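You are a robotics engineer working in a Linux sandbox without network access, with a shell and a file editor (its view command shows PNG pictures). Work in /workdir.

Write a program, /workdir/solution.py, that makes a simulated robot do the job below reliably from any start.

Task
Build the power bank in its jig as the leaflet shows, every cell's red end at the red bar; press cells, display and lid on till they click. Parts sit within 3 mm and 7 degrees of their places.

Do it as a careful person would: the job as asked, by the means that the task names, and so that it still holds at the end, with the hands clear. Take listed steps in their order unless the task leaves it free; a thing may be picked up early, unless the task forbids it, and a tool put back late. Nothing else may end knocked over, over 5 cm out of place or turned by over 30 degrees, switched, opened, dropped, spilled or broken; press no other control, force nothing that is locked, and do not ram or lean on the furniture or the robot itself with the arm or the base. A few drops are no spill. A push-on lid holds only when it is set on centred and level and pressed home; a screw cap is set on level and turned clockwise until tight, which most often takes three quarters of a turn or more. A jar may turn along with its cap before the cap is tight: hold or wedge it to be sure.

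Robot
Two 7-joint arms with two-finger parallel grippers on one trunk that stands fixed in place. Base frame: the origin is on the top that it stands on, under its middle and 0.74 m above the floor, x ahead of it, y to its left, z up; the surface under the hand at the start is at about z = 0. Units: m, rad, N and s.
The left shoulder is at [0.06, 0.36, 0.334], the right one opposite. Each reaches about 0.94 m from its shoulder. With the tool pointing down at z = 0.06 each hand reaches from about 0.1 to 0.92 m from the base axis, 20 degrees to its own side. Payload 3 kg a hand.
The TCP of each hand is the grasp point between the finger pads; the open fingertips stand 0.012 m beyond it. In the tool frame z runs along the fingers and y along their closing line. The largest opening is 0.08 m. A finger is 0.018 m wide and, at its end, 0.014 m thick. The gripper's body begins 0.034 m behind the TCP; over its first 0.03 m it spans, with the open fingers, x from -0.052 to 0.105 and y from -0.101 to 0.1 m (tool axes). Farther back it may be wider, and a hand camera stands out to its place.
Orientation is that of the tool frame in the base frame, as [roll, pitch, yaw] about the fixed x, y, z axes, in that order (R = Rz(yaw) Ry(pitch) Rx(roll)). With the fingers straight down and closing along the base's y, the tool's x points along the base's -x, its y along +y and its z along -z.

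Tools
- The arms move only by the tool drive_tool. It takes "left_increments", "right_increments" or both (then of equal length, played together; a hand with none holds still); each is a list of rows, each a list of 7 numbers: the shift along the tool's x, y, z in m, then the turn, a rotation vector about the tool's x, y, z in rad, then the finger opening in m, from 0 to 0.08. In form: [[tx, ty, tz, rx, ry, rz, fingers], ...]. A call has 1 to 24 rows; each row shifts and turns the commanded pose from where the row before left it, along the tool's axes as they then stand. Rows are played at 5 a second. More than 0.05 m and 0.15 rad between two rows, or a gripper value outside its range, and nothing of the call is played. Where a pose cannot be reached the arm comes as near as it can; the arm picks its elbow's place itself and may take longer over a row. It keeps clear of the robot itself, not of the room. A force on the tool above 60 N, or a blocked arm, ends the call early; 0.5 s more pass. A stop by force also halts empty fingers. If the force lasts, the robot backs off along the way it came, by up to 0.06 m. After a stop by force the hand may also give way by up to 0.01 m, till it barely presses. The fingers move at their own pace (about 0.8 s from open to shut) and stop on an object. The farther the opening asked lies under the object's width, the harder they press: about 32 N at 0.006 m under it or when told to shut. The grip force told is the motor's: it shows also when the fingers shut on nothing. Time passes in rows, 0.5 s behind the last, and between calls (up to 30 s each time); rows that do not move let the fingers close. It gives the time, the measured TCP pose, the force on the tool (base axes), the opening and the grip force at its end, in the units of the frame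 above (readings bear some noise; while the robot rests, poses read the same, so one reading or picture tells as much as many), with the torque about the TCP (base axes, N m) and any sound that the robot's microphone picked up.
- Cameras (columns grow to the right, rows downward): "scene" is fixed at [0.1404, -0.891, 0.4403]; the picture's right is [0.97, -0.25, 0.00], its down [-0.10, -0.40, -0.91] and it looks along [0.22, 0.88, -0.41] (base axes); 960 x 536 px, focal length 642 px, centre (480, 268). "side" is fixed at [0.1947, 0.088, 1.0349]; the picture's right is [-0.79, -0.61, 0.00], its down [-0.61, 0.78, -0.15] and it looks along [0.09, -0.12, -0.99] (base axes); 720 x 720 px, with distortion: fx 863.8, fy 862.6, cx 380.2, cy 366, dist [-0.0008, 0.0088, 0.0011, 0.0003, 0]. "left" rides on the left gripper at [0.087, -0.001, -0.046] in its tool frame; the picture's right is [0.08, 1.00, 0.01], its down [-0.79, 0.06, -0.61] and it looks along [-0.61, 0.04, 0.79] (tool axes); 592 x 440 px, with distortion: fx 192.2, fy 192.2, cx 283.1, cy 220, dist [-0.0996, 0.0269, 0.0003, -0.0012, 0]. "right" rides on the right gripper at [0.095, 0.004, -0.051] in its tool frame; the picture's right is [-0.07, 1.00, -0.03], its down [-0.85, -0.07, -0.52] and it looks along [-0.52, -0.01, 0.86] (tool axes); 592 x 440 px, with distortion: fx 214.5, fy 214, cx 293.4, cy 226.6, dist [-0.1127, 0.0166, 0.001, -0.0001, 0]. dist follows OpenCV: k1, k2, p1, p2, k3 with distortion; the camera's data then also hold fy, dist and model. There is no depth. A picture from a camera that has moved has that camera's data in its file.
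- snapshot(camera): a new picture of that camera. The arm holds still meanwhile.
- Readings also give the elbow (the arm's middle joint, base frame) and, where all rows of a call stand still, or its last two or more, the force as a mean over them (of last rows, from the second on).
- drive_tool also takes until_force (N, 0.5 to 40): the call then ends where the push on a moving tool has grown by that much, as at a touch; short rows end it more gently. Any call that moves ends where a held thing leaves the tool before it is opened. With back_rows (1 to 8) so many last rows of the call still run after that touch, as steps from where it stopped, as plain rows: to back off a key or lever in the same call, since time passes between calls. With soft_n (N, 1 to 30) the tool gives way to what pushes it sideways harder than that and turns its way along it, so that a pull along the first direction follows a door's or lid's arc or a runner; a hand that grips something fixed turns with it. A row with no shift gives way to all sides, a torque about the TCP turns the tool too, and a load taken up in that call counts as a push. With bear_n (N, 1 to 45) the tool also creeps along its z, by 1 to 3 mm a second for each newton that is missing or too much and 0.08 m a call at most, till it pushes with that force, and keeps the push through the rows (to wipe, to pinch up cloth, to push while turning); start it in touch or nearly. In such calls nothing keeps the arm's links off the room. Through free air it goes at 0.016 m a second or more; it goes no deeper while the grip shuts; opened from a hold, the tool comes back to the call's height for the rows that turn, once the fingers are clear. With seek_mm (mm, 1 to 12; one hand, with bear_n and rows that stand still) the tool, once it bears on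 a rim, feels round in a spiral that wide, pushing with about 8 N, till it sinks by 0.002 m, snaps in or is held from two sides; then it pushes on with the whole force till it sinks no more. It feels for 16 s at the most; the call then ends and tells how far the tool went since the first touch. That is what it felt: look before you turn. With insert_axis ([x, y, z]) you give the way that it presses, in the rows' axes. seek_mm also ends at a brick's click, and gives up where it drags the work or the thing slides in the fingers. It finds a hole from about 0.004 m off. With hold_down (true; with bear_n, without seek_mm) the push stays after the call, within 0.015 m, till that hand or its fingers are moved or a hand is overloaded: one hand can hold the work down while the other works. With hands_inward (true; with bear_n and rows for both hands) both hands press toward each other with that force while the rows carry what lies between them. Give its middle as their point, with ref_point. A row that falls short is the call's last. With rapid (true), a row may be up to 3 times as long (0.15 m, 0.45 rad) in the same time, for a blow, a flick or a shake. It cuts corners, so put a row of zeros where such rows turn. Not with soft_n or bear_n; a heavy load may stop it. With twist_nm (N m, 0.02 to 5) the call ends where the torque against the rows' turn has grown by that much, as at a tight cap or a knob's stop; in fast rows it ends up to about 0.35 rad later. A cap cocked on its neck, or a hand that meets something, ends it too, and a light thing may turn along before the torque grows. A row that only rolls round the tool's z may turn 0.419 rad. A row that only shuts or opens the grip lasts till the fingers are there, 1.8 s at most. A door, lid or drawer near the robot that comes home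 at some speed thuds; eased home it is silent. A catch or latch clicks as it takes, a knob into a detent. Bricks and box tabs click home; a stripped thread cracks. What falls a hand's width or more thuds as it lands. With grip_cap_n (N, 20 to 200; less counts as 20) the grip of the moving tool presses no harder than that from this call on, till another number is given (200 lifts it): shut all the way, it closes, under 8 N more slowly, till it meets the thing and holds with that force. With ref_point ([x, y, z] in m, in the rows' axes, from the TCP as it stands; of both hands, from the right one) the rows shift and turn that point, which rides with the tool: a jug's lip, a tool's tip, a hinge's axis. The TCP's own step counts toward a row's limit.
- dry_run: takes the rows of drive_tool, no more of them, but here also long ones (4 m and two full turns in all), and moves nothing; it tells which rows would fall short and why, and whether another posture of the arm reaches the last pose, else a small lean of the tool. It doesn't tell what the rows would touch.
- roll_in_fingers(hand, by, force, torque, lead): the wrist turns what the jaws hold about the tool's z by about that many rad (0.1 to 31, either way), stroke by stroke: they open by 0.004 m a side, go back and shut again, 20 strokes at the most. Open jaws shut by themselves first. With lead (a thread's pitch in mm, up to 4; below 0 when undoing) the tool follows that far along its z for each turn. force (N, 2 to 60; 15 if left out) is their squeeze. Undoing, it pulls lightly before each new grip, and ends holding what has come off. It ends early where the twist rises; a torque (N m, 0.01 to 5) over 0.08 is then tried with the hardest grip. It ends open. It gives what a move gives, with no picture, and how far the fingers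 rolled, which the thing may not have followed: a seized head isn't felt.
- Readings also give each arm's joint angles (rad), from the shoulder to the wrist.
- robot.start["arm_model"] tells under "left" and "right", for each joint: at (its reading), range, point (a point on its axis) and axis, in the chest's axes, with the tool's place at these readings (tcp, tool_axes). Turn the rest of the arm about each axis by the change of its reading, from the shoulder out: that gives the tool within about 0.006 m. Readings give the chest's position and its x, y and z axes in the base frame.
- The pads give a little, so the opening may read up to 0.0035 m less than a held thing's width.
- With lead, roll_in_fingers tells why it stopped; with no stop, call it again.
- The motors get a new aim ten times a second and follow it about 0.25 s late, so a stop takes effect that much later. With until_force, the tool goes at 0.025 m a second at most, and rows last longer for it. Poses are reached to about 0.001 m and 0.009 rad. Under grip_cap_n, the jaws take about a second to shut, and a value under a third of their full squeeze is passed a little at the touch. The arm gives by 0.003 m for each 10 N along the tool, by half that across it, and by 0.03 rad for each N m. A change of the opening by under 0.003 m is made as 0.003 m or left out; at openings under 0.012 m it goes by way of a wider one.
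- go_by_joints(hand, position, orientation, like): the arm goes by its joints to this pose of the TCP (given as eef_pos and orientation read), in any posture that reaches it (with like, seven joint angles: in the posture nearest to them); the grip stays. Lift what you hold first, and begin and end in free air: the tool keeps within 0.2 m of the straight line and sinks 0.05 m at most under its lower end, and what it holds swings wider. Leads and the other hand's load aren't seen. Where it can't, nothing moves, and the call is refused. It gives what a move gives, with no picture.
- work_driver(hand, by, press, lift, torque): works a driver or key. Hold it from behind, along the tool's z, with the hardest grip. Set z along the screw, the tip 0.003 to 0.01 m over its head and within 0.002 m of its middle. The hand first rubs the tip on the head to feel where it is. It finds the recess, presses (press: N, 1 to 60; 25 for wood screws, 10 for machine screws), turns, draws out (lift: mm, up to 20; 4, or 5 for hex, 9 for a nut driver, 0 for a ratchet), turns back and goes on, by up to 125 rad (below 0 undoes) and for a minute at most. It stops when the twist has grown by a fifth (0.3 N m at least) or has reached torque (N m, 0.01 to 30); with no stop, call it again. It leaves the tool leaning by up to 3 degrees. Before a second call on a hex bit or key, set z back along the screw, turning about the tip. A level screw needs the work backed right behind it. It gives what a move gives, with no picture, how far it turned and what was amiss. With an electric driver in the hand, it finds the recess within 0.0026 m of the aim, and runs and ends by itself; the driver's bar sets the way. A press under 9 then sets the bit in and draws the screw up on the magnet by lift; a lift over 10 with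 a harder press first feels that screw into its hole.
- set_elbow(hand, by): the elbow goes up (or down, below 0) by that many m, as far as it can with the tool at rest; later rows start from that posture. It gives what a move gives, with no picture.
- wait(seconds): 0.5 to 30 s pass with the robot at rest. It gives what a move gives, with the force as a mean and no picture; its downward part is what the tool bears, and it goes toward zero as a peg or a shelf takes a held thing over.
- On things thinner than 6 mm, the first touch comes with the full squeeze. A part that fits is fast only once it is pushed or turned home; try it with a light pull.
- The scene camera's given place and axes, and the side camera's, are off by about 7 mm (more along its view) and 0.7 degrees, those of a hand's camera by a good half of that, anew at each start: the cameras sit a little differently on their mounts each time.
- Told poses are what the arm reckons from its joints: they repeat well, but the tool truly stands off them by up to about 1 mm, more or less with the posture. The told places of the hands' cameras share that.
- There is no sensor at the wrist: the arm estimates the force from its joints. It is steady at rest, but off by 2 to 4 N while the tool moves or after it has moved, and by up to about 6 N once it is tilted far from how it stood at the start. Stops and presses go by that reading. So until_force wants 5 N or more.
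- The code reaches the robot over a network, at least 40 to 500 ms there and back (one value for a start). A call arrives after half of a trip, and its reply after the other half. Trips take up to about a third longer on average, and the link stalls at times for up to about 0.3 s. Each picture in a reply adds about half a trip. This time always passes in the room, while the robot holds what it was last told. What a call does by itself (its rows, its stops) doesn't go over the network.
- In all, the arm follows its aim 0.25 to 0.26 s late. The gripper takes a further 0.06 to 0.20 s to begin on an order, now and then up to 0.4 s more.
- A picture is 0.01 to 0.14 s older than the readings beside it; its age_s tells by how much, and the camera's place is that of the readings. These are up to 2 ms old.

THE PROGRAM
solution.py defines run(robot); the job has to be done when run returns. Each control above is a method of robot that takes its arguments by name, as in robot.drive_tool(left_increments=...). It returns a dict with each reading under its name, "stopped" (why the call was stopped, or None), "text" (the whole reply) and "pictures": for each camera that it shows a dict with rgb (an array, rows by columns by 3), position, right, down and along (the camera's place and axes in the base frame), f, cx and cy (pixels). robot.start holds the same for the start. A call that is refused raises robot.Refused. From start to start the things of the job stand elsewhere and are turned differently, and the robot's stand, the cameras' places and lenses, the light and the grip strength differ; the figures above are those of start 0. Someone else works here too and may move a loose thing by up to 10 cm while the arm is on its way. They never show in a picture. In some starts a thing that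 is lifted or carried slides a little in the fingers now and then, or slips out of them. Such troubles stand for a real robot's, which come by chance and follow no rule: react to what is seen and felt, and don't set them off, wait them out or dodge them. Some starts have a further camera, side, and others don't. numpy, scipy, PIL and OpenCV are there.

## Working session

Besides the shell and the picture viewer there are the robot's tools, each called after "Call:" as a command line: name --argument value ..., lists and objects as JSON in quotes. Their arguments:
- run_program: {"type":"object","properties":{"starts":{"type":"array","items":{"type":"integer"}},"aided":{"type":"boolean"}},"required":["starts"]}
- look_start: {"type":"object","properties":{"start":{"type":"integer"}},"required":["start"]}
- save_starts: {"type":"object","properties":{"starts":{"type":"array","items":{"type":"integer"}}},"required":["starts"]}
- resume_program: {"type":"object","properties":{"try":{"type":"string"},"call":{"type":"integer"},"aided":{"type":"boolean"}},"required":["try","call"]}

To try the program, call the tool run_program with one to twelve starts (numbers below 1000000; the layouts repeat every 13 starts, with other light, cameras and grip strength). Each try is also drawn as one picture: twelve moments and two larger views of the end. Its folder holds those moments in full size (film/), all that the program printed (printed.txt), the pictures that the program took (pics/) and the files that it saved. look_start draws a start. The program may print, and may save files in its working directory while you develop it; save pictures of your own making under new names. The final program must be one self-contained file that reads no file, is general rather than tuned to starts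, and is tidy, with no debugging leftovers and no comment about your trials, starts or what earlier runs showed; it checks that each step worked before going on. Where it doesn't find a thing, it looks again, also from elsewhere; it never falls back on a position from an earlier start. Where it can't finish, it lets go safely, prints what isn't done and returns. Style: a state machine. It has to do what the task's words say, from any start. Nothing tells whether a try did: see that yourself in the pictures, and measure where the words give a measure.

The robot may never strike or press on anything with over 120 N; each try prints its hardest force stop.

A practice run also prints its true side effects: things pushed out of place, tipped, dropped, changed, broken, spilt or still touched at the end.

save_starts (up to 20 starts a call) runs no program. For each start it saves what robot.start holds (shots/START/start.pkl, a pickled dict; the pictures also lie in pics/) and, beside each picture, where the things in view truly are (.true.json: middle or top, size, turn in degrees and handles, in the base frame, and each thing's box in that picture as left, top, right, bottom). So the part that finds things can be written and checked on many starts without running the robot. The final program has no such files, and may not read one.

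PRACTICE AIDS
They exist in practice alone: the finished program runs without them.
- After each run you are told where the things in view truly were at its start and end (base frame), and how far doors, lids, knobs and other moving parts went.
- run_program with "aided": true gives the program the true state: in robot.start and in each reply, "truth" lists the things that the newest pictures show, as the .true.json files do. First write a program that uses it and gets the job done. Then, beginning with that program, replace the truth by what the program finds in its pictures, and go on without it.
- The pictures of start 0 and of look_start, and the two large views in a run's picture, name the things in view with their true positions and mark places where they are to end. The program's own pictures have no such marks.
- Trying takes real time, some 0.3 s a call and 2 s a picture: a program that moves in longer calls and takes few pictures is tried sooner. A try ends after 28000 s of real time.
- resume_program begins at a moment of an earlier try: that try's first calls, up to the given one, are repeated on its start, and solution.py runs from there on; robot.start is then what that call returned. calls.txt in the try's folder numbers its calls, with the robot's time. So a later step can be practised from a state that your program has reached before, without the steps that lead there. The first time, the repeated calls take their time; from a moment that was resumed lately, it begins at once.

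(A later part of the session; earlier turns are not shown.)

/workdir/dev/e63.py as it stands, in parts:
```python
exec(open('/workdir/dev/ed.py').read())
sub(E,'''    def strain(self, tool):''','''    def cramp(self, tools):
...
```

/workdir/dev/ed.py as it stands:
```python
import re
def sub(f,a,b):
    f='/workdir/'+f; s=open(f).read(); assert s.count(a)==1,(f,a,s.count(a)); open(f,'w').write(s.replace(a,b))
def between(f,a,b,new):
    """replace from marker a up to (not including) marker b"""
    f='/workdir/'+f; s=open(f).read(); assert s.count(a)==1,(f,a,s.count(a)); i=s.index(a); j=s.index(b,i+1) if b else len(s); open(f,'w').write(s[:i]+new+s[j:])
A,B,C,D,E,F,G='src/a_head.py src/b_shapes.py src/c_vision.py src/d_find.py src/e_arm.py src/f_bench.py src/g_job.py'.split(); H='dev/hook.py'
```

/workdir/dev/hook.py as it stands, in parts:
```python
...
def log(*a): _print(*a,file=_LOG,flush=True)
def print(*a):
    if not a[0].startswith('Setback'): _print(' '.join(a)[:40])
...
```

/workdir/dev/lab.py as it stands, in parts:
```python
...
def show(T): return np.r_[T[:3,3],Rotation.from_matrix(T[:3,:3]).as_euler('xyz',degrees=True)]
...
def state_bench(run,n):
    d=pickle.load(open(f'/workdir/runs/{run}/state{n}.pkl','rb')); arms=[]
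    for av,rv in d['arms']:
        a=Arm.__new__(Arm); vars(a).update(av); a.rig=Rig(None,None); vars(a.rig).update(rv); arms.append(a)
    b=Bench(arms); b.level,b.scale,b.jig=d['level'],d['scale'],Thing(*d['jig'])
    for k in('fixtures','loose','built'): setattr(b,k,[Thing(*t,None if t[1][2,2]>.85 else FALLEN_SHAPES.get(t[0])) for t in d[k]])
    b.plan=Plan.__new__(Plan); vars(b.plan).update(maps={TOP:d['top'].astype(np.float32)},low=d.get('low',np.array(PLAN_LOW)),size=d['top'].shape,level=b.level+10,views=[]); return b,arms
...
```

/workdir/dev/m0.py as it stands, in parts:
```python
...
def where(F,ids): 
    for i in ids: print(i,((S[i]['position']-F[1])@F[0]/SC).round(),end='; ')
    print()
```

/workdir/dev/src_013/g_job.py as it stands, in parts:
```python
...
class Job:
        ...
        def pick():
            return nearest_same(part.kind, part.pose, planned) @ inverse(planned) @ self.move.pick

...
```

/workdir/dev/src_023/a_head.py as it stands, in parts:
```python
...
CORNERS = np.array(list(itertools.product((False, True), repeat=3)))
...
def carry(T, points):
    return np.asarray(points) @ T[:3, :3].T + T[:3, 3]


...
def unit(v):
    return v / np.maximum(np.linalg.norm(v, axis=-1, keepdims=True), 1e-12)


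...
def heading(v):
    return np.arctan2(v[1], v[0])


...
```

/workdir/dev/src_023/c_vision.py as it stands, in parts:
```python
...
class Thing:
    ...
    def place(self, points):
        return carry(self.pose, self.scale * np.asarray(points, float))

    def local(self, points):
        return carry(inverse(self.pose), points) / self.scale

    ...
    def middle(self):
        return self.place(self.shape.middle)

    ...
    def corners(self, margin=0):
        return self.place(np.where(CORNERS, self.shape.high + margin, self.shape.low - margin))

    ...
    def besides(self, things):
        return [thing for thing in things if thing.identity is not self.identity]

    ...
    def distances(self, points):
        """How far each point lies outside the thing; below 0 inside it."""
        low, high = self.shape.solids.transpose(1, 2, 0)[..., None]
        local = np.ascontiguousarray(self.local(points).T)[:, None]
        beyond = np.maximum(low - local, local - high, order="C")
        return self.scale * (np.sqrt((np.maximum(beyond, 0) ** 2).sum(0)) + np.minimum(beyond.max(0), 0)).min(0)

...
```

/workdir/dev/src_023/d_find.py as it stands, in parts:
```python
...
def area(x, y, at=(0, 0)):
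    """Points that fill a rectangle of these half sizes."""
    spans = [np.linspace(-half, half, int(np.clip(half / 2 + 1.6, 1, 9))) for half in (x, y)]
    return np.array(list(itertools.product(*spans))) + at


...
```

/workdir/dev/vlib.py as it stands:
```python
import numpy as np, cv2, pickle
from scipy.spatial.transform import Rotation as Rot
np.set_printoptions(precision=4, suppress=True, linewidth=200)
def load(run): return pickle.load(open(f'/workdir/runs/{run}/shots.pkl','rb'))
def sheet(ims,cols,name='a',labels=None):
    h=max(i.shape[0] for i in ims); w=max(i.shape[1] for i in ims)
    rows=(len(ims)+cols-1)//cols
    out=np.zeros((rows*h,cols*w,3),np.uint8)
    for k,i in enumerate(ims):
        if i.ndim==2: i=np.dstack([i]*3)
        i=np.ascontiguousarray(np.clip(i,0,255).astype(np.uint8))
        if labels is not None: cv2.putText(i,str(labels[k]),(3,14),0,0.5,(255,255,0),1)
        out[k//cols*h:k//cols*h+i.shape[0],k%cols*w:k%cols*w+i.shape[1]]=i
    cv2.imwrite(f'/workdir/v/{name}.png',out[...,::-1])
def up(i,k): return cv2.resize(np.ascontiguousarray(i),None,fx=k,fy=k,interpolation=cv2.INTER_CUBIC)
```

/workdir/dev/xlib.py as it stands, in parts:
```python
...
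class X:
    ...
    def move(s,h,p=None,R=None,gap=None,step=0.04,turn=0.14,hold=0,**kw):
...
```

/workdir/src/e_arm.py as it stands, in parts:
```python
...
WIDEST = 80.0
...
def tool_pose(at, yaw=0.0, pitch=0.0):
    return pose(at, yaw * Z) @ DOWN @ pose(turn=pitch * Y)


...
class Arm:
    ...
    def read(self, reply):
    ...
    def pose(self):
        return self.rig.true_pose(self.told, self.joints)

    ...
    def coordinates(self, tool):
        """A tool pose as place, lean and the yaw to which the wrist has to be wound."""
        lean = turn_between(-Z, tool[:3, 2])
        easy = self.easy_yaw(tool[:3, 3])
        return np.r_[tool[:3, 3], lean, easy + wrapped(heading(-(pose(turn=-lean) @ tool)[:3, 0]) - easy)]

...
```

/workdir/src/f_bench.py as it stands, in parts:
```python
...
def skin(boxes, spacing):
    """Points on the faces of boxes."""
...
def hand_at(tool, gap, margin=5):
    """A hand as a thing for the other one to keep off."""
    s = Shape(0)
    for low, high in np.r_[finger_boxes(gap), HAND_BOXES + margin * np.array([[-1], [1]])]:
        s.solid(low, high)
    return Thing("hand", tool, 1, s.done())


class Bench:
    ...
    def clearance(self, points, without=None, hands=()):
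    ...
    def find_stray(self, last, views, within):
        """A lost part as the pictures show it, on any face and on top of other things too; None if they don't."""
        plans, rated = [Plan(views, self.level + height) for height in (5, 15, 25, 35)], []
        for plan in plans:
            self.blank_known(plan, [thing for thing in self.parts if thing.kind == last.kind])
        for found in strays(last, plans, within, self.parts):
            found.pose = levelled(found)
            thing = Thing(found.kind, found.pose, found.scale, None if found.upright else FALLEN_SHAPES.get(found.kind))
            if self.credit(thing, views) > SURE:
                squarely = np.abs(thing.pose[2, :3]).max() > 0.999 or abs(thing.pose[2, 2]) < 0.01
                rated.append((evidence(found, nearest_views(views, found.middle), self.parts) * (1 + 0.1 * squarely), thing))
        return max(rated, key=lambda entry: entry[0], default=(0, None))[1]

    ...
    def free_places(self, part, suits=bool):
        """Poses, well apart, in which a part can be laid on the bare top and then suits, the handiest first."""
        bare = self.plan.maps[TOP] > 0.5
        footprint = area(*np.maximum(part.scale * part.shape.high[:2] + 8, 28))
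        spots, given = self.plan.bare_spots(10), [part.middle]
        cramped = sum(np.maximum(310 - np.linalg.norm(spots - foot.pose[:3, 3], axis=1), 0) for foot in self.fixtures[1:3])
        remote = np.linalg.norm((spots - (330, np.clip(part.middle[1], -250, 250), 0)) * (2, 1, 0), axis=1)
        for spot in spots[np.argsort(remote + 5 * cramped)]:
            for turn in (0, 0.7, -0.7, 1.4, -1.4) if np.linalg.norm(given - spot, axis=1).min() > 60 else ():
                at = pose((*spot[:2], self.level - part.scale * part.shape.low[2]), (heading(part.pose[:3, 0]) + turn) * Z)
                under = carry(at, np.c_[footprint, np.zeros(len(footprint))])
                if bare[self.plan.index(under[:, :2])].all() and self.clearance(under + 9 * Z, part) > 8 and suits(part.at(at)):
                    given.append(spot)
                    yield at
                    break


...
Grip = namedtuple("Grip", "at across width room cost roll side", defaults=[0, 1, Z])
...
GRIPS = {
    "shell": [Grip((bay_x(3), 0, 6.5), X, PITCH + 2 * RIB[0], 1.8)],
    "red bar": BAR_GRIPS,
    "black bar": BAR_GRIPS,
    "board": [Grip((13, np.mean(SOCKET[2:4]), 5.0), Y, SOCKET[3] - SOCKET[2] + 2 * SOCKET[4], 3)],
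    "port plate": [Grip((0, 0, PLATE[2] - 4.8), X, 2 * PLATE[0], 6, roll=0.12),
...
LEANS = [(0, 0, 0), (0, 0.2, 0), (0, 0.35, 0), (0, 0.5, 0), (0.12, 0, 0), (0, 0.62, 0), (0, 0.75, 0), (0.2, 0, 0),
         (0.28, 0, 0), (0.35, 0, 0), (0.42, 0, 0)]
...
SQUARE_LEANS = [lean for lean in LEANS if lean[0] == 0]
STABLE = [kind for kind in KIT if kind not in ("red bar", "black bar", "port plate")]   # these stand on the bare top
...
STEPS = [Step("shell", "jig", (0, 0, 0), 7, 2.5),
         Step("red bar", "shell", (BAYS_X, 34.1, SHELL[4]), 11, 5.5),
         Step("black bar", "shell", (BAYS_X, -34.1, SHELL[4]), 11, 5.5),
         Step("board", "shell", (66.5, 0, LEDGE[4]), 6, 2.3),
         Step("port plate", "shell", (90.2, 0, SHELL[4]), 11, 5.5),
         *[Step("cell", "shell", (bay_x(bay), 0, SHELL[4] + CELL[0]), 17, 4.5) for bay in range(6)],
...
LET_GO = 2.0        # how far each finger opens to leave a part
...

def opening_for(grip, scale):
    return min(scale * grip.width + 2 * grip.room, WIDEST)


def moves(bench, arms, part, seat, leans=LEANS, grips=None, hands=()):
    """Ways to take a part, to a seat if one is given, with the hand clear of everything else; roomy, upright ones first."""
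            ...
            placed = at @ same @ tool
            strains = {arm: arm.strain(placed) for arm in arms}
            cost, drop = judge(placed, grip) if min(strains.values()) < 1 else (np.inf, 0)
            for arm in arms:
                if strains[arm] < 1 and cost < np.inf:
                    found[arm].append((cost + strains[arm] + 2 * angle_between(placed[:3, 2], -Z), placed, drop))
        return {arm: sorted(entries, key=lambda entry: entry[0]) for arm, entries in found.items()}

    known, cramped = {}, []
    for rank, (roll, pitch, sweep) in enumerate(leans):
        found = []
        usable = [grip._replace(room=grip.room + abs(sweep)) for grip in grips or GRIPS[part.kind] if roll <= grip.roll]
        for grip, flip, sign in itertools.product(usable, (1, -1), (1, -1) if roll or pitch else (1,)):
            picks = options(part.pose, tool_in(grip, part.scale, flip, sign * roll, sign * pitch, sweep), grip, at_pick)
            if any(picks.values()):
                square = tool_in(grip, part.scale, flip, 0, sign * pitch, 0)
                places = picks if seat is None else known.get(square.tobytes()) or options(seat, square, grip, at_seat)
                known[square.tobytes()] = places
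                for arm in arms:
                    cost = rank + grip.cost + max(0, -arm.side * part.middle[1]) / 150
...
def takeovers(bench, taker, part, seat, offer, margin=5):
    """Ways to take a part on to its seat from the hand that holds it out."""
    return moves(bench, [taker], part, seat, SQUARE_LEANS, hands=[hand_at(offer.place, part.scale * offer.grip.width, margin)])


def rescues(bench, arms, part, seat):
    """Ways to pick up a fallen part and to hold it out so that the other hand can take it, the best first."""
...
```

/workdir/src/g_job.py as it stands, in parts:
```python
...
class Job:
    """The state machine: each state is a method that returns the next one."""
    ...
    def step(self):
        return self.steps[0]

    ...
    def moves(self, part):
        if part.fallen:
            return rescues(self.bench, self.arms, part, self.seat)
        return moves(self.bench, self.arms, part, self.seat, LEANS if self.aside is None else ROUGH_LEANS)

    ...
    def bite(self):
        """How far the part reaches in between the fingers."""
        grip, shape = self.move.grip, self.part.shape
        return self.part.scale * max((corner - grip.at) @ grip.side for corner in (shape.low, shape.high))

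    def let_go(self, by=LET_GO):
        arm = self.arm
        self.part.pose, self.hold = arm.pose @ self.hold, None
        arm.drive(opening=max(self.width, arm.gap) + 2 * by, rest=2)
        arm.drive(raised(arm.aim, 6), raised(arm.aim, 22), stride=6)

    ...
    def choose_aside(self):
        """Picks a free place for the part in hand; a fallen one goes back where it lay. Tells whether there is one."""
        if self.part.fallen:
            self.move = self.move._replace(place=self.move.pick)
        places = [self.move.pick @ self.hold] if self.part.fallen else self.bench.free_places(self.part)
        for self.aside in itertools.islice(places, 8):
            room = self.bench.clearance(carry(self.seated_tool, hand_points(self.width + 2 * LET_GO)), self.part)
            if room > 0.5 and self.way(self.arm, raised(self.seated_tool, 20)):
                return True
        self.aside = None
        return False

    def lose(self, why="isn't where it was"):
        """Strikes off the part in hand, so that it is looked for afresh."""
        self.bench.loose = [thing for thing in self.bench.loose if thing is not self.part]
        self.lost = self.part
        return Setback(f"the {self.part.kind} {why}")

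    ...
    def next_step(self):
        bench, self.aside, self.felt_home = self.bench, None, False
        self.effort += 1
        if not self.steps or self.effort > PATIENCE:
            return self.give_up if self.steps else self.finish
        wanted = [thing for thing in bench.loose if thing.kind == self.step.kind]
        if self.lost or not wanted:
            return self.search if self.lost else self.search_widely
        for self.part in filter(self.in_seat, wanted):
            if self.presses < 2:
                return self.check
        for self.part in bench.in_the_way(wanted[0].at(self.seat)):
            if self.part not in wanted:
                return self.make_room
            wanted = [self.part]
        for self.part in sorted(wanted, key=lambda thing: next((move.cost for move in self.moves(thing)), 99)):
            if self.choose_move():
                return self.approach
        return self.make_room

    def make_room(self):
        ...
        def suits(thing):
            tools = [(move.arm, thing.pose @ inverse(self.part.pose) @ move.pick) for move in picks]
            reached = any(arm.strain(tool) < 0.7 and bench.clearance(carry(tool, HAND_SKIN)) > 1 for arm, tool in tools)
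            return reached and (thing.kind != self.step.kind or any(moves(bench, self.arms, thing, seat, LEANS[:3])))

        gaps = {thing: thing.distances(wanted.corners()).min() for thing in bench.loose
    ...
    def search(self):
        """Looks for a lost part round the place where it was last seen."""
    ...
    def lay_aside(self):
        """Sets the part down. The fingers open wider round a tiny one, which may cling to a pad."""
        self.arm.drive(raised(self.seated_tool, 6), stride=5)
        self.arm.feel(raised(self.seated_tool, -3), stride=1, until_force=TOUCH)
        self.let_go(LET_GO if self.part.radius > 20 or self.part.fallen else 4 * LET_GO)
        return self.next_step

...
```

```bash
cd /workdir && cat dev/t43.py; cat dev/hook.py | head -90; cat dev/p3.py; for r in 79 80 83 84; do echo == $r; grep -n "no hand gets" runs/023_start$r/printed.txt | head -4;  ls runs/023_start$r | grep state | wc -l; done
```

```text
exec(open('lab.py').read())
def test(r,left):
  st=sorted(int(f.split('state')[-1][:-4]) for f in glob.glob(f'/workdir/runs/{r}/state*'))
  n=next(n for n in st if pickle.load(open(f'/workdir/runs/{r}/state{n}.pkl','rb'))['left']==left)
  b,arms=state_bench(r,n); j=Job.__new__(Job); j.bench,j.arms,j.steps,j.aside,j.tried,j.hold,j.arm,j.effort,j.presses,j.lost=b,arms,STEPS[-left:],None,[],None,arms[0],0,0,None
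  j.use=lambda a:None
  for a in arms: a.reaches=lambda *a:True; a.aim=tool_pose((370, 460 * a.side, 380), -a.side * np.pi / 2)
  t0=time.time(); s=j.next_step
  try:
    while s!=j.approach and s.__name__ in('next_step','make_room'): s=s()
  except Setback as e: print(r,left,e); return
  m=j.move if s==j.approach else None
  if not m or m.cost>4 or j.aside is not None: print(r,j.step.kind,s.__name__,m and (j.part.kind,m.arm.name,round(m.cost,1),m.grip.width,m.grip.room,m.pick[:3,3].round(),m.arm.coordinates(m.pick)[[3,4,6]],j.aside is not None and j.aside[:2,3].round()),f'{time.time()-t0:.0f}s')
for r in ['019_start48']+[f'018_start{k}' for k in (26,27,28,29,30,31,32,33,34,35,37,38)]:
  for left in (16,15,14,13,12,11,5,4,3,2,1):
    try: test(r,left)
    except StopIteration: pass


# ======================================================================= DEV ONLY
import time, pickle, os, copy, traceback, faulthandler, resource
np.set_printoptions(precision=2, suppress=True, linewidth=220)
_LOG=None; _T0=time.time()
_print=print
def log(*a): _print(*a,file=_LOG,flush=True)
def print(*a):
    if not a[0].startswith('Setback'): _print(' '.join(a)[:40])
def show(T): return np.r_[T[:3,3],Rotation.from_matrix(T[:3,:3]).as_euler('xyz',degrees=True)]
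def dshow(a,b):
    d=difference(inverse(b)@a,np.eye(4)); return np.r_[d[:3],np.degrees(d[3:])]
DROPS={}; _RNG=None
def _sabotage(k):
    j=_JOB
    if _STATE!='bring' or j.aside is not None or j.pecks or j.hold is None or not DROPS.get(j.part.kind) or len(next(v for x,v in k.items() if x.endswith('increments')))<5: return False
    DROPS[j.part.kind]-=1; return True
def SETUP(job): pass
class Proxy:
    def __init__(s,r): s.r=r; s.start=r.start; s.Refused=r.Refused; s.n=0; s.truth=None; s.t={}
    def __getattr__(s,name):
        def call(**k):
            if name=='drive_tool' and _sabotage(k):
                key=next(x for x in k if x.endswith('increments')); rows=k[key]; i=_RNG.integers(1,len(rows)); rows=[list(x) for x in rows[:i+3]]
                for x in rows[i:]: x[6]=min(.08,_JOB.width/1000+.012)
                s.r.drive_tool(**{key:rows}); r=dict(s.r.drive_tool(**{key:[[0]*7]*3})); s.n+=2; r['stopped']='SABOTAGE: the held thing left the tool'
                log(f'    [{s.n}] sabotage left the tool at',np.round(1000*np.array(r[key.replace('increments','eef_pos')]))); return r
            t=time.time(); s.n+=1; r=getattr(s.r,name)(**k); s.t[name]=s.t.get(name,0)+time.time()-t
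            if r.get('truth'): s.truth=r['truth']
            if name=='drive_tool':
                extra=[l for l in r['text'].split('\n') if not l.startswith(('left_','right_','chest','clock','left joints','right joints'))]
                extra=[l for l in extra if 'as much as was asked' not in l and not l.startswith('stops so far')]
                if extra: log(f'    [{s.n}]',' / '.join(extra)[:400])
            if name=='go_by_joints' and s.t.get('gj')!=s.n-1: log(f'    [{s.n}] unwind from',np.array(k['like']))
            if name=='go_by_joints': s.t['gj']=s.n
            if name=='dry_run':
                bad=[f'{k}: {v}' for k,v in r.items() if 'fall short' in k]
                if bad and s.t.setdefault('bad',0)<60: s.t['bad']+=1; log(f'    [{s.n}] dry',bad[0][:200])
            return r
        return call
def _wrap(cls,name,after):
    f=getattr(cls,name)
    def g(self,*a,**k): return after(f,self,*a,**k)
    g.__name__=name; setattr(cls,name,g)
def _thing(t): return (t.kind,t.pose.copy(),t.scale)
def _unthing(kind,at,scale): return Thing(kind,at,scale,None if at[2,2]>.85 else FALLEN_SHAPES.get(kind))
def _stray(f,b,last,views,within):
    t0=time.process_time(); t=f(b,last,views,within); tr=_JOB.robot.truth or []
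    c=[(np.round(1000*np.array(x['centre'])),x['tilt']) for x in tr if KIND.get(x['name'])==last.kind and all(u.kind!=last.kind or np.linalg.norm(u.middle-1000*np.array(x['centre']))>8 for u in b.parts)]
    log(f'    stray {last.kind} [{views[0].n}] within {within}:',t and t.middle,t and f'tilt {np.degrees(np.arccos(t.pose[2,2].clip(-1,1))):.0f} share {agreement(t,nearest_views(views,t.middle),b.parts)[0]:.2f}','TRUE',*[f'{a} {b}' for a,b in c],f'{time.process_time()-t0:.0f}s'); return t
def _take(f,j,move,hand):
    log('    take',move.arm.name,f'grip {move.grip.width:.0f} at {move.grip.at[0]:.0f} cost {move.cost:.1f}',move.arm.coordinates(move.pick)); h=f(j,move,hand); log('    taken',dshow(h,move.hold),f'gap {move.arm.gap:.1f}',move.arm.force); return h
def _look(f,arm):
    r=arm.robot.snapshot(camera=arm.name); p=r['pictures'][arm.name]; v=arm.view(p); v.n=arm.robot.n; j=_JOB; _LAST[:]=_LAST[-3:]+[v]
    q={k:x for k,x in p.items() if k!='rgb'}; q['png']=cv2.imencode('.png',p['rgb'])[1]
    pickle.dump(dict(pic=q,hand=arm.name,q=arm.joints,gap=arm.gap,n=v.n,state=_STATE,kind=j.part.kind if j.part else None,step=len(STEPS)-len(j.steps),hold=j.hold,truth=r.get('truth'),
        rig=(arm.rig.error,arm.rig.camera,arm.rig.balance),things=[_thing(t) for t in j.bench.parts],part=j.part and _thing(j.part)),_VIEWS); _VIEWS.flush()
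    if j.hold is not None and r.get('truth'):
        t=j.part.at(v.tool@j.hold); c=[x for x in r['truth'] if KIND.get(x['name'])==t.kind]
        if c:
            x=min(c,key=lambda x:np.linalg.norm(1000*np.array(x['centre'])-t.middle)); d=1000*np.array(x['centre'])-t.middle
            if np.abs(d).max()>1.6 or (x['tilt']>1 and t.kind!='cell'): log(f'    [{v.n}] TRUTH off',d@v.tool[:3,:3],'tilt',x['tilt'])
    return v
KIND={'power bank shell':'shell','red contact bar':'red bar','black contact bar':'black bar','power bank board':'board','port plate':'port plate','cell strap':'strap','lamp reflector':'reflector','power button':'button','round cell':'cell','charge display':'display','power bank lid':'lid'}
_wrap(Arm,'look',_look); _wrap(Bench,'find_stray',_stray); _wrap(Job,'take_over',_take)
def _feel(f,arm,*stops,**k):
    r=f(arm,*stops,**k)
    if 'until_force' in k or 'bear_n' in k or (_STATE=='press' and k.get('stride',9)<2):
        log(f'    [{arm.robot.n}] {"seek" if "bear_n" in k else "feel"}',difference(arm.pose,raised(_JOB.seated_tool,_JOB.move.drop) if _STATE=='insert' else stops[-1])[:3],f'z {arm.pose[2,3]:.2f} F',arm.force,f'gap {arm.gap:.2f}')
    return r
_wrap(Arm,'feel',_feel)
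def _home(f,arm,T,*a,**k):
    n=arm.robot.n; f(arm,T,*a,**k); log('    home',arm.robot.n-n,difference(arm.pose,T)*(1,1,1,1e3,1e3,1e3))
_wrap(Arm,'home_in',_home)
def _sight(f,j,part,views,*a,**k):
    p=part.pose; r=f(j,part,views,*a,**k); log('    sight',[v.n for v in views],dshow(part.pose,p),np.array([agreement(part,[v],j.bench.parts)[0] for v in views]),f'foot {part.corners()[:,2].min()-j.bench.level:.2f}'); return r
_wrap(Job,'sight',_sight)
def _refit(f,j,views,*a,**k):
    B=[t for t in j.bench.built if t.kind in('shell','board')]; P=[t.pose for t in B]; r=f(j,views,*a,**k)
    if B: log('    base',[v.n for v in views],*[x for t,p in zip(B,P) for x in (dshow(t.pose,p)[[0,1,5]],round(agreement(t,views,j.bench.parts)[0],2))])
_wrap(Job,'refit_assembly',_refit)
def _inseat(f,j,part):
    r=f(j,part)
    if _STATE=='check': log('    verdict',r,np.array(j.off_seat(part)),'felt',j.felt_home,f'share {agreement(part,_LAST[-2:],j.bench.parts)[0]:.2f}')
    return r
_wrap(Job,'in_seat',_inseat); _LAST=[]
def _save(job):
    b=job.bench
    pickle.dump(dict(level=b.level,scale=b.scale,jig=_thing(b.jig),fixtures=[_thing(t) for t in b.fixtures],loose=[_thing(t) for t in b.loose],built=[_thing(t) for t in b.built],left=len(job.steps),arm=job.arms.index(job.arm),
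PATIENCE=16
def SETUP(job):
    DROPS.update({k:int(_RNG.random()<p) for k,p in {'red bar':.4,'black bar':.4,'port plate':.5,'cell':.3,'strap':.2,'display':.6,'reflector':.6,'button':.6}.items()})
    give_up=Job.give_up
    def skip(j):
        log('  SKIP',j.step.kind); j.steps.pop(0); j.effort=j.presses=0; j.tried=[]; j.lost=None; return j.next_step
    def give_up2(j):
        r=give_up(j); return r if j.step.kind in('board','shell') else skip(j)
    Job.give_up=give_up2
== 79
50
== 80
36
== 83
36
== 84
40
```

```bash
cd /workdir && awk '/^class Thing/,/^class [A-SU-Z]|^def /' src/c_vision.py | head -80; for r in 79 80 83 84; do echo == $r; grep -n "no hand gets" runs/023_start$r/log.txt | head -3; done; cat dev/t54.py; sed -n 90,130p dev/hook.py
```

```text
class Thing:
    def __init__(self, kind, at, scale, shape=None, identity=None):
        self.kind, self.pose, self.scale = kind, at, scale
        self.shape = shape or SHAPES[kind]
        self.identity = identity or object()    # shared by the same thing at other poses

    def place(self, points):
        return carry(self.pose, self.scale * np.asarray(points, float))

    def local(self, points):
        return carry(inverse(self.pose), points) / self.scale

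    @property
    def middle(self):
        return self.place(self.shape.middle)

    @property
    def upright(self):
        return self.pose[2, 2] > 0.85

    @property
    def fallen(self):
        return self.shape in FALLEN_SHAPES.values()

    @property
    def radius(self):
        return self.scale * np.linalg.norm(self.shape.size) / 2

    def corners(self, margin=0):
        return self.place(np.where(CORNERS, self.shape.high + margin, self.shape.low - margin))

    def at(self, other_pose):
        return Thing(self.kind, other_pose, self.scale, self.shape, self.identity)

    def besides(self, things):
        return [thing for thing in things if thing.identity is not self.identity]

    def turned(self, turn):
        """The thing turned about its middle, in its own axes."""
        middle = self.scale * self.shape.middle
        return self.at(self.pose @ pose(middle, turn) @ pose(-middle))

    def distances(self, points):
        """How far each point lies outside the thing; below 0 inside it."""
        low, high = self.shape.solids.transpose(1, 2, 0)[..., None]
        local = np.ascontiguousarray(self.local(points).T)[:, None]
        beyond = np.maximum(low - local, local - high, order="C")
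        return self.scale * (np.sqrt((np.maximum(beyond, 0) ** 2).sum(0)) + np.minimum(beyond.max(0), 0)).min(0)

    def hides(self, points, eye, margin):
        return crossed(self.local(points), self.local(eye), self.shape.solids + margin * np.array([[-1], [1]]))


def tints(rgb, rig):
== 79
155:  !! make_room [616] the port plate lies where no hand gets at it
544:  !! make_room [2094] the button lies where no hand gets at it
551:  !! make_room [2174] the button lies where no hand gets at it
== 80
29:  !! make_room [206] the red bar lies where no hand gets at it
36:  !! make_room [232] the red bar lies where no hand gets at it
43:  !! make_room [258] the red bar lies where no hand gets at it
== 83
118:  !! make_room [454] the port plate lies where no hand gets at it
376:  !! make_room [1051] the button lies where no hand gets at it
383:  !! make_room [1078] the button lies where no hand gets at it
== 84
76:  !! make_room [371] the black bar lies where no hand gets at it
83:  !! make_room [398] the black bar lies where no hand gets at it
90:  !! make_room [425] the black bar lies where no hand gets at it
exec(open('lab.py').read())
import re
for run in sys.argv[1:]:
  done=set()
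  for l in open(f'/workdir/runs/{run}/log.txt'):
    if l.startswith('== step'): n=int(re.search(r'call (\d+)',l)[1]); k=int(l.split()[2])
    if 'no hand gets' in l and k not in done:
        done.add(k); b,arms=state_bench(run,n); j=Job.__new__(Job); j.arms=arms; j.bench=b; j.steps=STEPS[k:]; j.aside=None
        for part in [t for t in b.loose if t.kind==j.step.kind]:
            m=next(j.moves(part),None)
            print(run,n,part.kind,show(part.pose),'fallen',part.fallen,'level %.1f'%b.level,'jig-local',b.jig.local(part.middle).round(),'move',m and m.cost,sorted((round(t.distances(part.corners()).min()),t.kind) for t in part.besides(b.parts)+b.fixtures)[:3])
            if part.fallen and not m:
                for arm,grip in itertools.product(arms,RESCUE_GRIPS[part.kind]):
                    if part.pose[2,:3]@grip.side>.3: print('   ',arm.name,grip.at,len(list(itertools.islice(moves(b,[arm],part,None,ROUGH_LEANS,[grip]),3))),len(list(itertools.islice(moves(b,[arm],part,meeting_pose(b,arm,grip),ROUGH_LEANS,[grip]),3))))
    pickle.dump(dict(level=b.level,scale=b.scale,jig=_thing(b.jig),fixtures=[_thing(t) for t in b.fixtures],loose=[_thing(t) for t in b.loose],built=[_thing(t) for t in b.built],left=len(job.steps),arm=job.arms.index(job.arm),
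        arms=[({k:v for k,v in vars(a).items() if k not in('robot','rig')},vars(a.rig)) for a in job.arms],n=job.robot.n,low=b.plan.low,top=b.plan.maps[TOP].astype(np.float16)),open(f'state{job.robot.n}.pkl','wb'))
def _load(robot,path):
    d=pickle.load(open(path,'rb')); arms=iter(d['arms']); init=Arm.__init__
    def fake(a,robot,name):
        av,rv=next(arms); vars(a).update(av); a.robot=robot; a.rig=Rig(None,None); vars(a.rig).update(rv)
    Arm.__init__=fake; job=Job(robot); Arm.__init__=init; b=job.bench
    b.level,b.scale,b.jig=d['level'],d['scale'],Thing(*d['jig'])
    for k in('fixtures','loose','built'): setattr(b,k,[_unthing(*t) for t in d[k]])
    b.plan=Plan.__new__(Plan); vars(b.plan).update(maps={TOP:d['top'].astype(np.float32)},low=d.get('low',np.array(PLAN_LOW)),size=d['top'].shape,level=b.level+10,views=[])
    job.steps=STEPS[len(STEPS)-d['left']:]; job.arm=job.arms[d['arm']]; robot.n=d['n']
    return job
def run(robot):
    global _LOG,_VIEWS,_JOB,_STATE,_RNG
    _RNG=np.random.default_rng(int(sum(p['rgb'].sum() for p in robot.start.get('pictures',{}).values())))
    _LOG=open('log.txt','w'); _VIEWS=open('views.pkl','wb'); robot=Proxy(robot); faulthandler.enable(_LOG)
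    job=_JOB=Job(robot) if not RESUME else _load(robot,RESUME)
    pickle.dump({a.name:(a.rig.model,a.rig.chest) for a in job.arms},open('rigs.pkl','wb'))
    def state(f,j):
        global _STATE
        _STATE=f.__name__
        if _STATE=='next_step' and j.bench.jig:
            _save(j); log(f'== step {len(STEPS)-len(j.steps)} {j.steps[0].kind if j.steps else ""} call {robot.n} t {time.time()-_T0:.0f} cpu {time.process_time():.0f} mb {resource.getrusage(0).ru_maxrss//1024}')
            if len(STEPS)-len(j.steps)>=UNTIL: return None
        h=j.hold
        try: r=f(j)
        except (Setback,robot.Refused) as e: log(f'  !! {_STATE} [{robot.n}]',e); raise
        if _STATE=='survey':
            log(f'  scale {j.bench.scale:.4f} level {j.bench.level:.2f}','missing',[k for k in KIT if j.bench.missing(k)],[(t.kind,t.pose[:2,3].round()) for t in j.bench.fixtures[3:]],show(j.bench.jig.pose))
        elif _STATE=='approach' and j.move: log('  approach',j.arm.name,f'grip {j.move.grip.width:.0f} at {j.move.grip.at[0]:.0f} cost {j.move.cost:.1f} drop {j.move.drop:.1f}',j.move.pick[:3,3].round(),j.arm.coordinates(j.move.pick)[[3,4,6]],j.arm.coordinates(j.move.place)[[3,4,6]])
        elif _STATE=='grasp' and j.hold is not None: log('  grasp',f'gap-width {j.arm.gap-j.part.scale*j.move.grip.width:.2f} hold',show(DOWN@j.hold))
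        elif h is not None and j.hold is not None and h is not j.hold: log(' ',_STATE,'hold change',difference(j.hold,h)*(1,1,1,57.3,57.3,57.3))
        elif _STATE not in('next_step','insert','press','check','start'): log(' ',_STATE,'->',r and r.__name__)
        return r
    names=[n for n in list(vars(Job))]; names=names[names.index('start'):]
    for n in names:
        if not n.startswith('_'): _wrap(Job,n,state)
    if RESUME: job.start=job.next_step
    SETUP(job)
    try: job.run()
    except Exception: log(traceback.format_exc()); raise
```

```bash
cd /workdir && diff -rq src dev/src_023; grep -n "pinches" src/*.py; cp -r src dev/src_024pre 2>/dev/null; ls dev | grep src_
```

```text
Files src/b_shapes.py and dev/src_023/b_shapes.py differ
Files src/e_arm.py and dev/src_023/e_arm.py differ
Files src/f_bench.py and dev/src_023/f_bench.py differ
Files src/g_job.py and dev/src_023/g_job.py differ
src_013
src_017
src_018
src_019
src_020
src_020b
src_022
src_023
src_024pre
```

```bash
cd /workdir && cat > dev/e1.py <<'E'
exec(open('/workdir/dev/ed.py').read())
sub(C,'''    @property
    def fallen(self):''','''    @property
    def leans(self):
        return np.abs(self.pose[2, :3]).max() < 0.999

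    @property
    def fallen(self):''')
sub(F,"squarely = np.abs(thing.pose[2, :3]).max() > 0.999 or abs(thing.pose[2, 2]) < 0.01","squarely = not thing.leans or abs(thing.pose[2, 2]) < 0.01")
sub(F,'''        footprint = area(*np.maximum(part.scale * part.shape.high[:2] + 8, 28))
''','''        laid = part if part.fallen else part.at(pose(turn=heading(part.pose[:3, 0]) * Z))
        laid = part.at(pose(-np.r_[laid.middle[:2], laid.corners()[:, 2].min()]) @ laid.pose)
        half = np.maximum(part.shape.size / 2 + 8, 28)
        footprint = laid.place(part.shape.middle + skin([(-half, half)], 9)) * (1, 1, 0)
''')
sub(F,'''                at = pose((*spot[:2], self.level - part.scale * part.shape.low[2]), (heading(part.pose[:3, 0]) + turn) * Z)
                under = carry(at, np.c_[footprint, np.zeros(len(footprint))])
''','''                shift = pose((*spot[:2], self.level), turn * Z)
                at, under = shift @ laid.pose, carry(shift, footprint)
''')
sub(F,'''def opening_for(grip, scale):''','''def pinches(part):
    """Grips from straight above on a fallen part, however it lies."""
    up, shape, grips = part.pose[2, :3], part.shape, []
    for along in np.eye(3)[np.abs(up) < 0.7]:
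        across, section = unit(np.cross(up, along)), shape.size * (1 - along)
        width, height = np.abs(across) @ section, np.abs(up) @ section
        shifts = (0, 0.25, -0.25, 0.45, -0.45) if along @ shape.size > 18 else (0,)
        for shift, depth in itertools.product(shifts, {height / 2 - 1.5, min(height / 2 - 1.5, 1.5)}):
            grips.append(Grip(shape.middle + shift * along * shape.size - depth * up, across, width, 3, abs(shift), 0.12, up))
    return [grip for grip in grips if part.scale * grip.width < WIDEST - 8]


def opening_for(grip, scale):''')
sub(F,'''    known, cramped = {}, []
''','''    grips, known, cramped = grips or (pinches(part) if part.fallen else GRIPS[part.kind]), {}, []
''')
sub(F,"for grip in grips or GRIPS[part.kind] if roll <= grip.roll]","for grip in grips if roll <= grip.roll]")
sub(F,'''    return moves(bench, [taker], part, seat, SQUARE_LEANS, hands=[hand_at(offer.place, part.scale * offer.grip.width, margin)])
''','''    giver = hand_at(offer.place, part.scale * offer.grip.width, margin)
    return moves(bench, [taker], part, seat, SQUARE_LEANS, GRIPS[part.kind], [giver])
''')
sub(G,'''        if part.fallen:
            return rescues(''','''        if part.fallen and self.aside is None:
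            return rescues(''')
sub(G,"max((corner - grip.at) @ grip.side for corner in (shape.low, shape.high))","((np.where(CORNERS, shape.high, shape.low) - grip.at) @ grip.side).max()")
between(G,'''        """Picks a free place for the part in hand; a fallen''','''            room = self.bench.clearance(carry(self.seated_tool''','''        """Picks a free place for the part in hand, to lie as it did. Tells whether there is one."""
        move, self.move = self.move, self.move._replace(place=self.move.pick) if self.part.fallen else self.move
        for self.aside in itertools.islice(self.bench.free_places(self.part.at(self.move.place @ self.hold)), 8):
''')
sub(G,'''        self.aside = None
        return False
''','''        self.aside, self.move = None, move
        return False
''')
sub(G,'''            return reached and (thing.kind != self.step.kind or any(moves(bench, self.arms, thing, seat, LEANS[:3])))
''','''            onward = rescues(bench, self.arms, thing, seat) if thing.fallen else moves(bench, self.arms, thing, seat, LEANS[:3])
            return reached and (thing.kind != self.step.kind or thing.leans or any(onward))
''')
sub(G,''' for thing in bench.loose
                if thing.kind in STABLE and not thing.fallen}''',''' for thing in bench.loose if thing.kind in STABLE or thing.fallen}''')
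sub(G,'''        self.let_go(LET_GO if self.part.radius > 20 or self.part.fallen else 4 * LET_GO)
''','''        self.let_go(LET_GO if self.part.radius > 20 else 4 * LET_GO)
        if self.part.fallen:
            self.lose()
''')
E
python dev/e1.py && cd dev && cat > t69.py <<'E'
exec(open('lab.py').read())
import re
def offline(run,n,k):
  b,arms=state_bench(run,n); j=Job.__new__(Job); j.bench,j.arms,j.steps,j.aside,j.tried,j.hold,j.arm,j.effort,j.presses,j.lost=b,arms,STEPS[k:],None,[],None,arms[0],0,0,None
  j.use=lambda a:None
  for a in arms: a.reaches=lambda *a:True; a.aim=tool_pose((370, 460 * a.side, 380), -a.side * np.pi / 2)
  for part in [t for t in b.loose if t.kind==j.step.kind]: print(run,n,part.kind,show(part.pose).round(),'fallen',part.fallen,'jig-local',b.jig.local(part.middle).round(),sorted((round(t.distances(part.corners()).min()),t.kind) for t in part.besides(b.parts)+b.fixtures)[:2])
  t0=time.time(); s=j.next_step
  try:
    while s!=j.approach and s.__name__ in('next_step','make_room'): s=s()
  except Setback as e: print('    ->',e,f'{time.time()-t0:.0f}s'); return
  m=j.move if s==j.approach else None
  print('    ->',s.__name__,m and (j.part.kind,m.arm.name,round(m.cost,1),round(m.grip.width,1),np.array(m.grip.at),m.pick[:3,3].round(),m.arm.coordinates(m.pick)[[3,4,6]],j.aside is not None and j.aside[:2,3].round()),f'{time.time()-t0:.0f}s')
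if __name__=='__main__':
 for run in sys.argv[1:]:
  done=set()
  for l in open(f'/workdir/runs/{run}/log.txt'):
    if l.startswith('== step'): n=int(re.search(r'call (\d+)',l)[1]); k=int(l.split()[2])
    if 'no hand gets' in l and k not in done: done.add(k); offline(run,n,k)
E
timeout 550 python t69.py $(cd ../runs; ls -d 023_* 020_* )
```

```text
020_start53 232 red bar [441.  -8.  -1.  40.   0. -88.] fallen True jig-local [-149.  142.    3.] [(1, 'black bar'), (41, 'cell')]
    -> approach ('red bar', 'left', np.float64(4.6), np.float64(12.8), array([ 0.  , -0.97,  7.36]), array([434.,  -8.,  16.]), array([ 0.  , -0.12, -1.53]), array([459., 186.])) 3s
020_start56 649 port plate [ 278. -128.   -5.   -0.   55.  -69.] fallen True jig-local [139. -19.   2.] [(7, 'jig'), (29, 'shell')]
    -> approach ('port plate', 'right', np.float64(1.3), np.float64(17.8), array([ 1.23, 14.55,  9.19]), array([ 295., -131.,   11.]), array([ 0. , -0. ,  3.5]), array([ 369., -430.])) 2s
020_start56 1114 strap [213. -11.  -9.   0.   0.  88.] fallen False jig-local [ 21. -85.  -6.] [(22, 'jig'), (39, 'shell')]
    -> the strap lies where no hand gets at it 27s
020_start56 1579 reflector [ 56. 275.  -5.  -0.   0.   0.] fallen False jig-local [-246. -238.    2.] [(-4, 'foot'), (205, 'neighbours')]
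    -> the reflector lies where no hand gets at it 6s
020_start59 800 reflector [ 362.  -75.    5.    0.   14. -179.] fallen False jig-local [57. 32. 10.] [(1, 'shell'), (3, 'board')]
    -> the reflector lies where no hand gets at it 39s
020_start59 1092 lid [ 439. -232.    3.    0.    0.  -84.] fallen False jig-local [225. 107.  17.] [(21, 'jig'), (45, 'shell')]
    -> approach ('reflector', 'right', np.float64(13.6), np.float64(15.7), array([-1.04,  0.  ,  3.92]), array([333., -74.,  25.]), array([0.  , 0.  , 1.51]), array([220., -62.])) 25s
020_start61 1131 button [497.  43.   2.  81. -90.   0.] fallen True jig-local [-13. 215.  -3.] [(4, 'leaflet'), (150, 'jig')]
    -> the button lies where no hand gets at it 32s
023_start79 616 port plate [ 264. -346.    3.  -23.  -74.   -8.] fallen True jig-local [159. -50.   3.] [(16, 'jig'), (38, 'shell')]
    -> approach ('port plate', 'right', np.float64(6.9), 58.2, array([ 0.35,  0.  , -2.  ]), array([ 269., -348.,   14.]), array([0.04, 0.27, 2.6 ]), False) 1s
023_start79 2040 button [ 222. -527.    0.   -6.  -90.    0.] fallen True jig-local [334. -99.  -2.] [(137, 'foot'), (170, 'lid')]
    -> approach ('button', 'right', np.float64(13.2), 10.8, array([-2.5,  0. , -2.5]), array([ 225., -527.,   10.]), array([-0. , -0. , -0.1]), False) 45s
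023_start80 206 red bar [490. 204.   1.  55.   0. -93.] fallen True jig-local [-186.  149.    2.] [(-1, 'black bar'), (42, 'cell')]
    -> approach ('red bar', 'left', np.float64(1.0), np.float64(15.2), array([-60.21,  -3.56,   5.96]), array([486., 262.,  14.]), array([-0.  ,  0.  , -1.62]), array([443., 378.])) 2s
023_start81 1057 cell [49. 67.  3. -0.  0. 24.] fallen False jig-local [-103. -283.    2.] [(13, 'trunk'), (179, 'foot')]
    -> approach ('cell', 'left', np.float64(6.9), 18.2, array([ 0, 26, -3]), array([38., 92., 13.]), array([-0.32, -0.14, -1.16]), array([234., -28.])) 29s
023_start82 890 button [  69.  -13.   -4. -162.  -90.    0.] fallen True jig-local [  24. -213.   -2.] [(12, 'trunk'), (160, 'jig')]
    -> the button lies where no hand gets at it 41s
023_start83 454 port plate [ 266. -112.   -7.  -88.  -90.    0.] fallen True jig-local [126. -30.  -7.] [(2, 'jig'), (23, 'shell')]
    -> approach ('port plate', 'right', np.float64(5.1), 58.2, array([ 0.35,  0.  , -2.  ]), array([ 266., -114.,    6.]), array([-0. ,  0. ,  1.6]), False) 1s
023_start83 1051 button [252. -26.   5.  -8. -90.   0.] fallen True jig-local [ 46. -50.   6.] [(0, 'jig'), (5, 'shell')]
    -> the button lies where no hand gets at it 54s
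023_start84 371 black bar [238.  16.  -8.  90.   0. -97.] fallen True jig-local [-42. -71.  -6.] [(9, 'jig'), (28, 'shell')]
    -> the black bar lies where no hand gets at it 3s
023_start84 1029 button [ 158. -399.   -9.    0.   -0.  -10.] fallen False jig-local [358. -91.  -1.] [(18, 'foot'), (151, 'neighbours')]
    -> approach ('button', 'right', np.float64(33.5), 10.8, array([ 0. ,  0. , 10.8]), array([ 167., -426.,   15.]), array([-0.14,  0.84,  0.17]), array([ 442., -492.])) 10s
023_start97 862 button [ 159. -399.  -10.    0.   -0.    5.] fallen False jig-local [358. -91.  -2.] [(18, 'foot'), (153, 'neighbours')]
    -> approach ('button', 'right', np.float64(30.1), 10.8, array([0. , 0. , 7.6]), array([ 170., -425.,   11.]), array([-0.22,  0.82,  0.26]), array([202.,  84.])) 31s/workdir/dev/t69.py:19: UserWarning: Gimbal lock detected. Setting third angle to zero since it is not possible to uniquely determine all angles.
  if 'no hand gets' in l and k not in done: done.add(k); offline(run,n,k)
```

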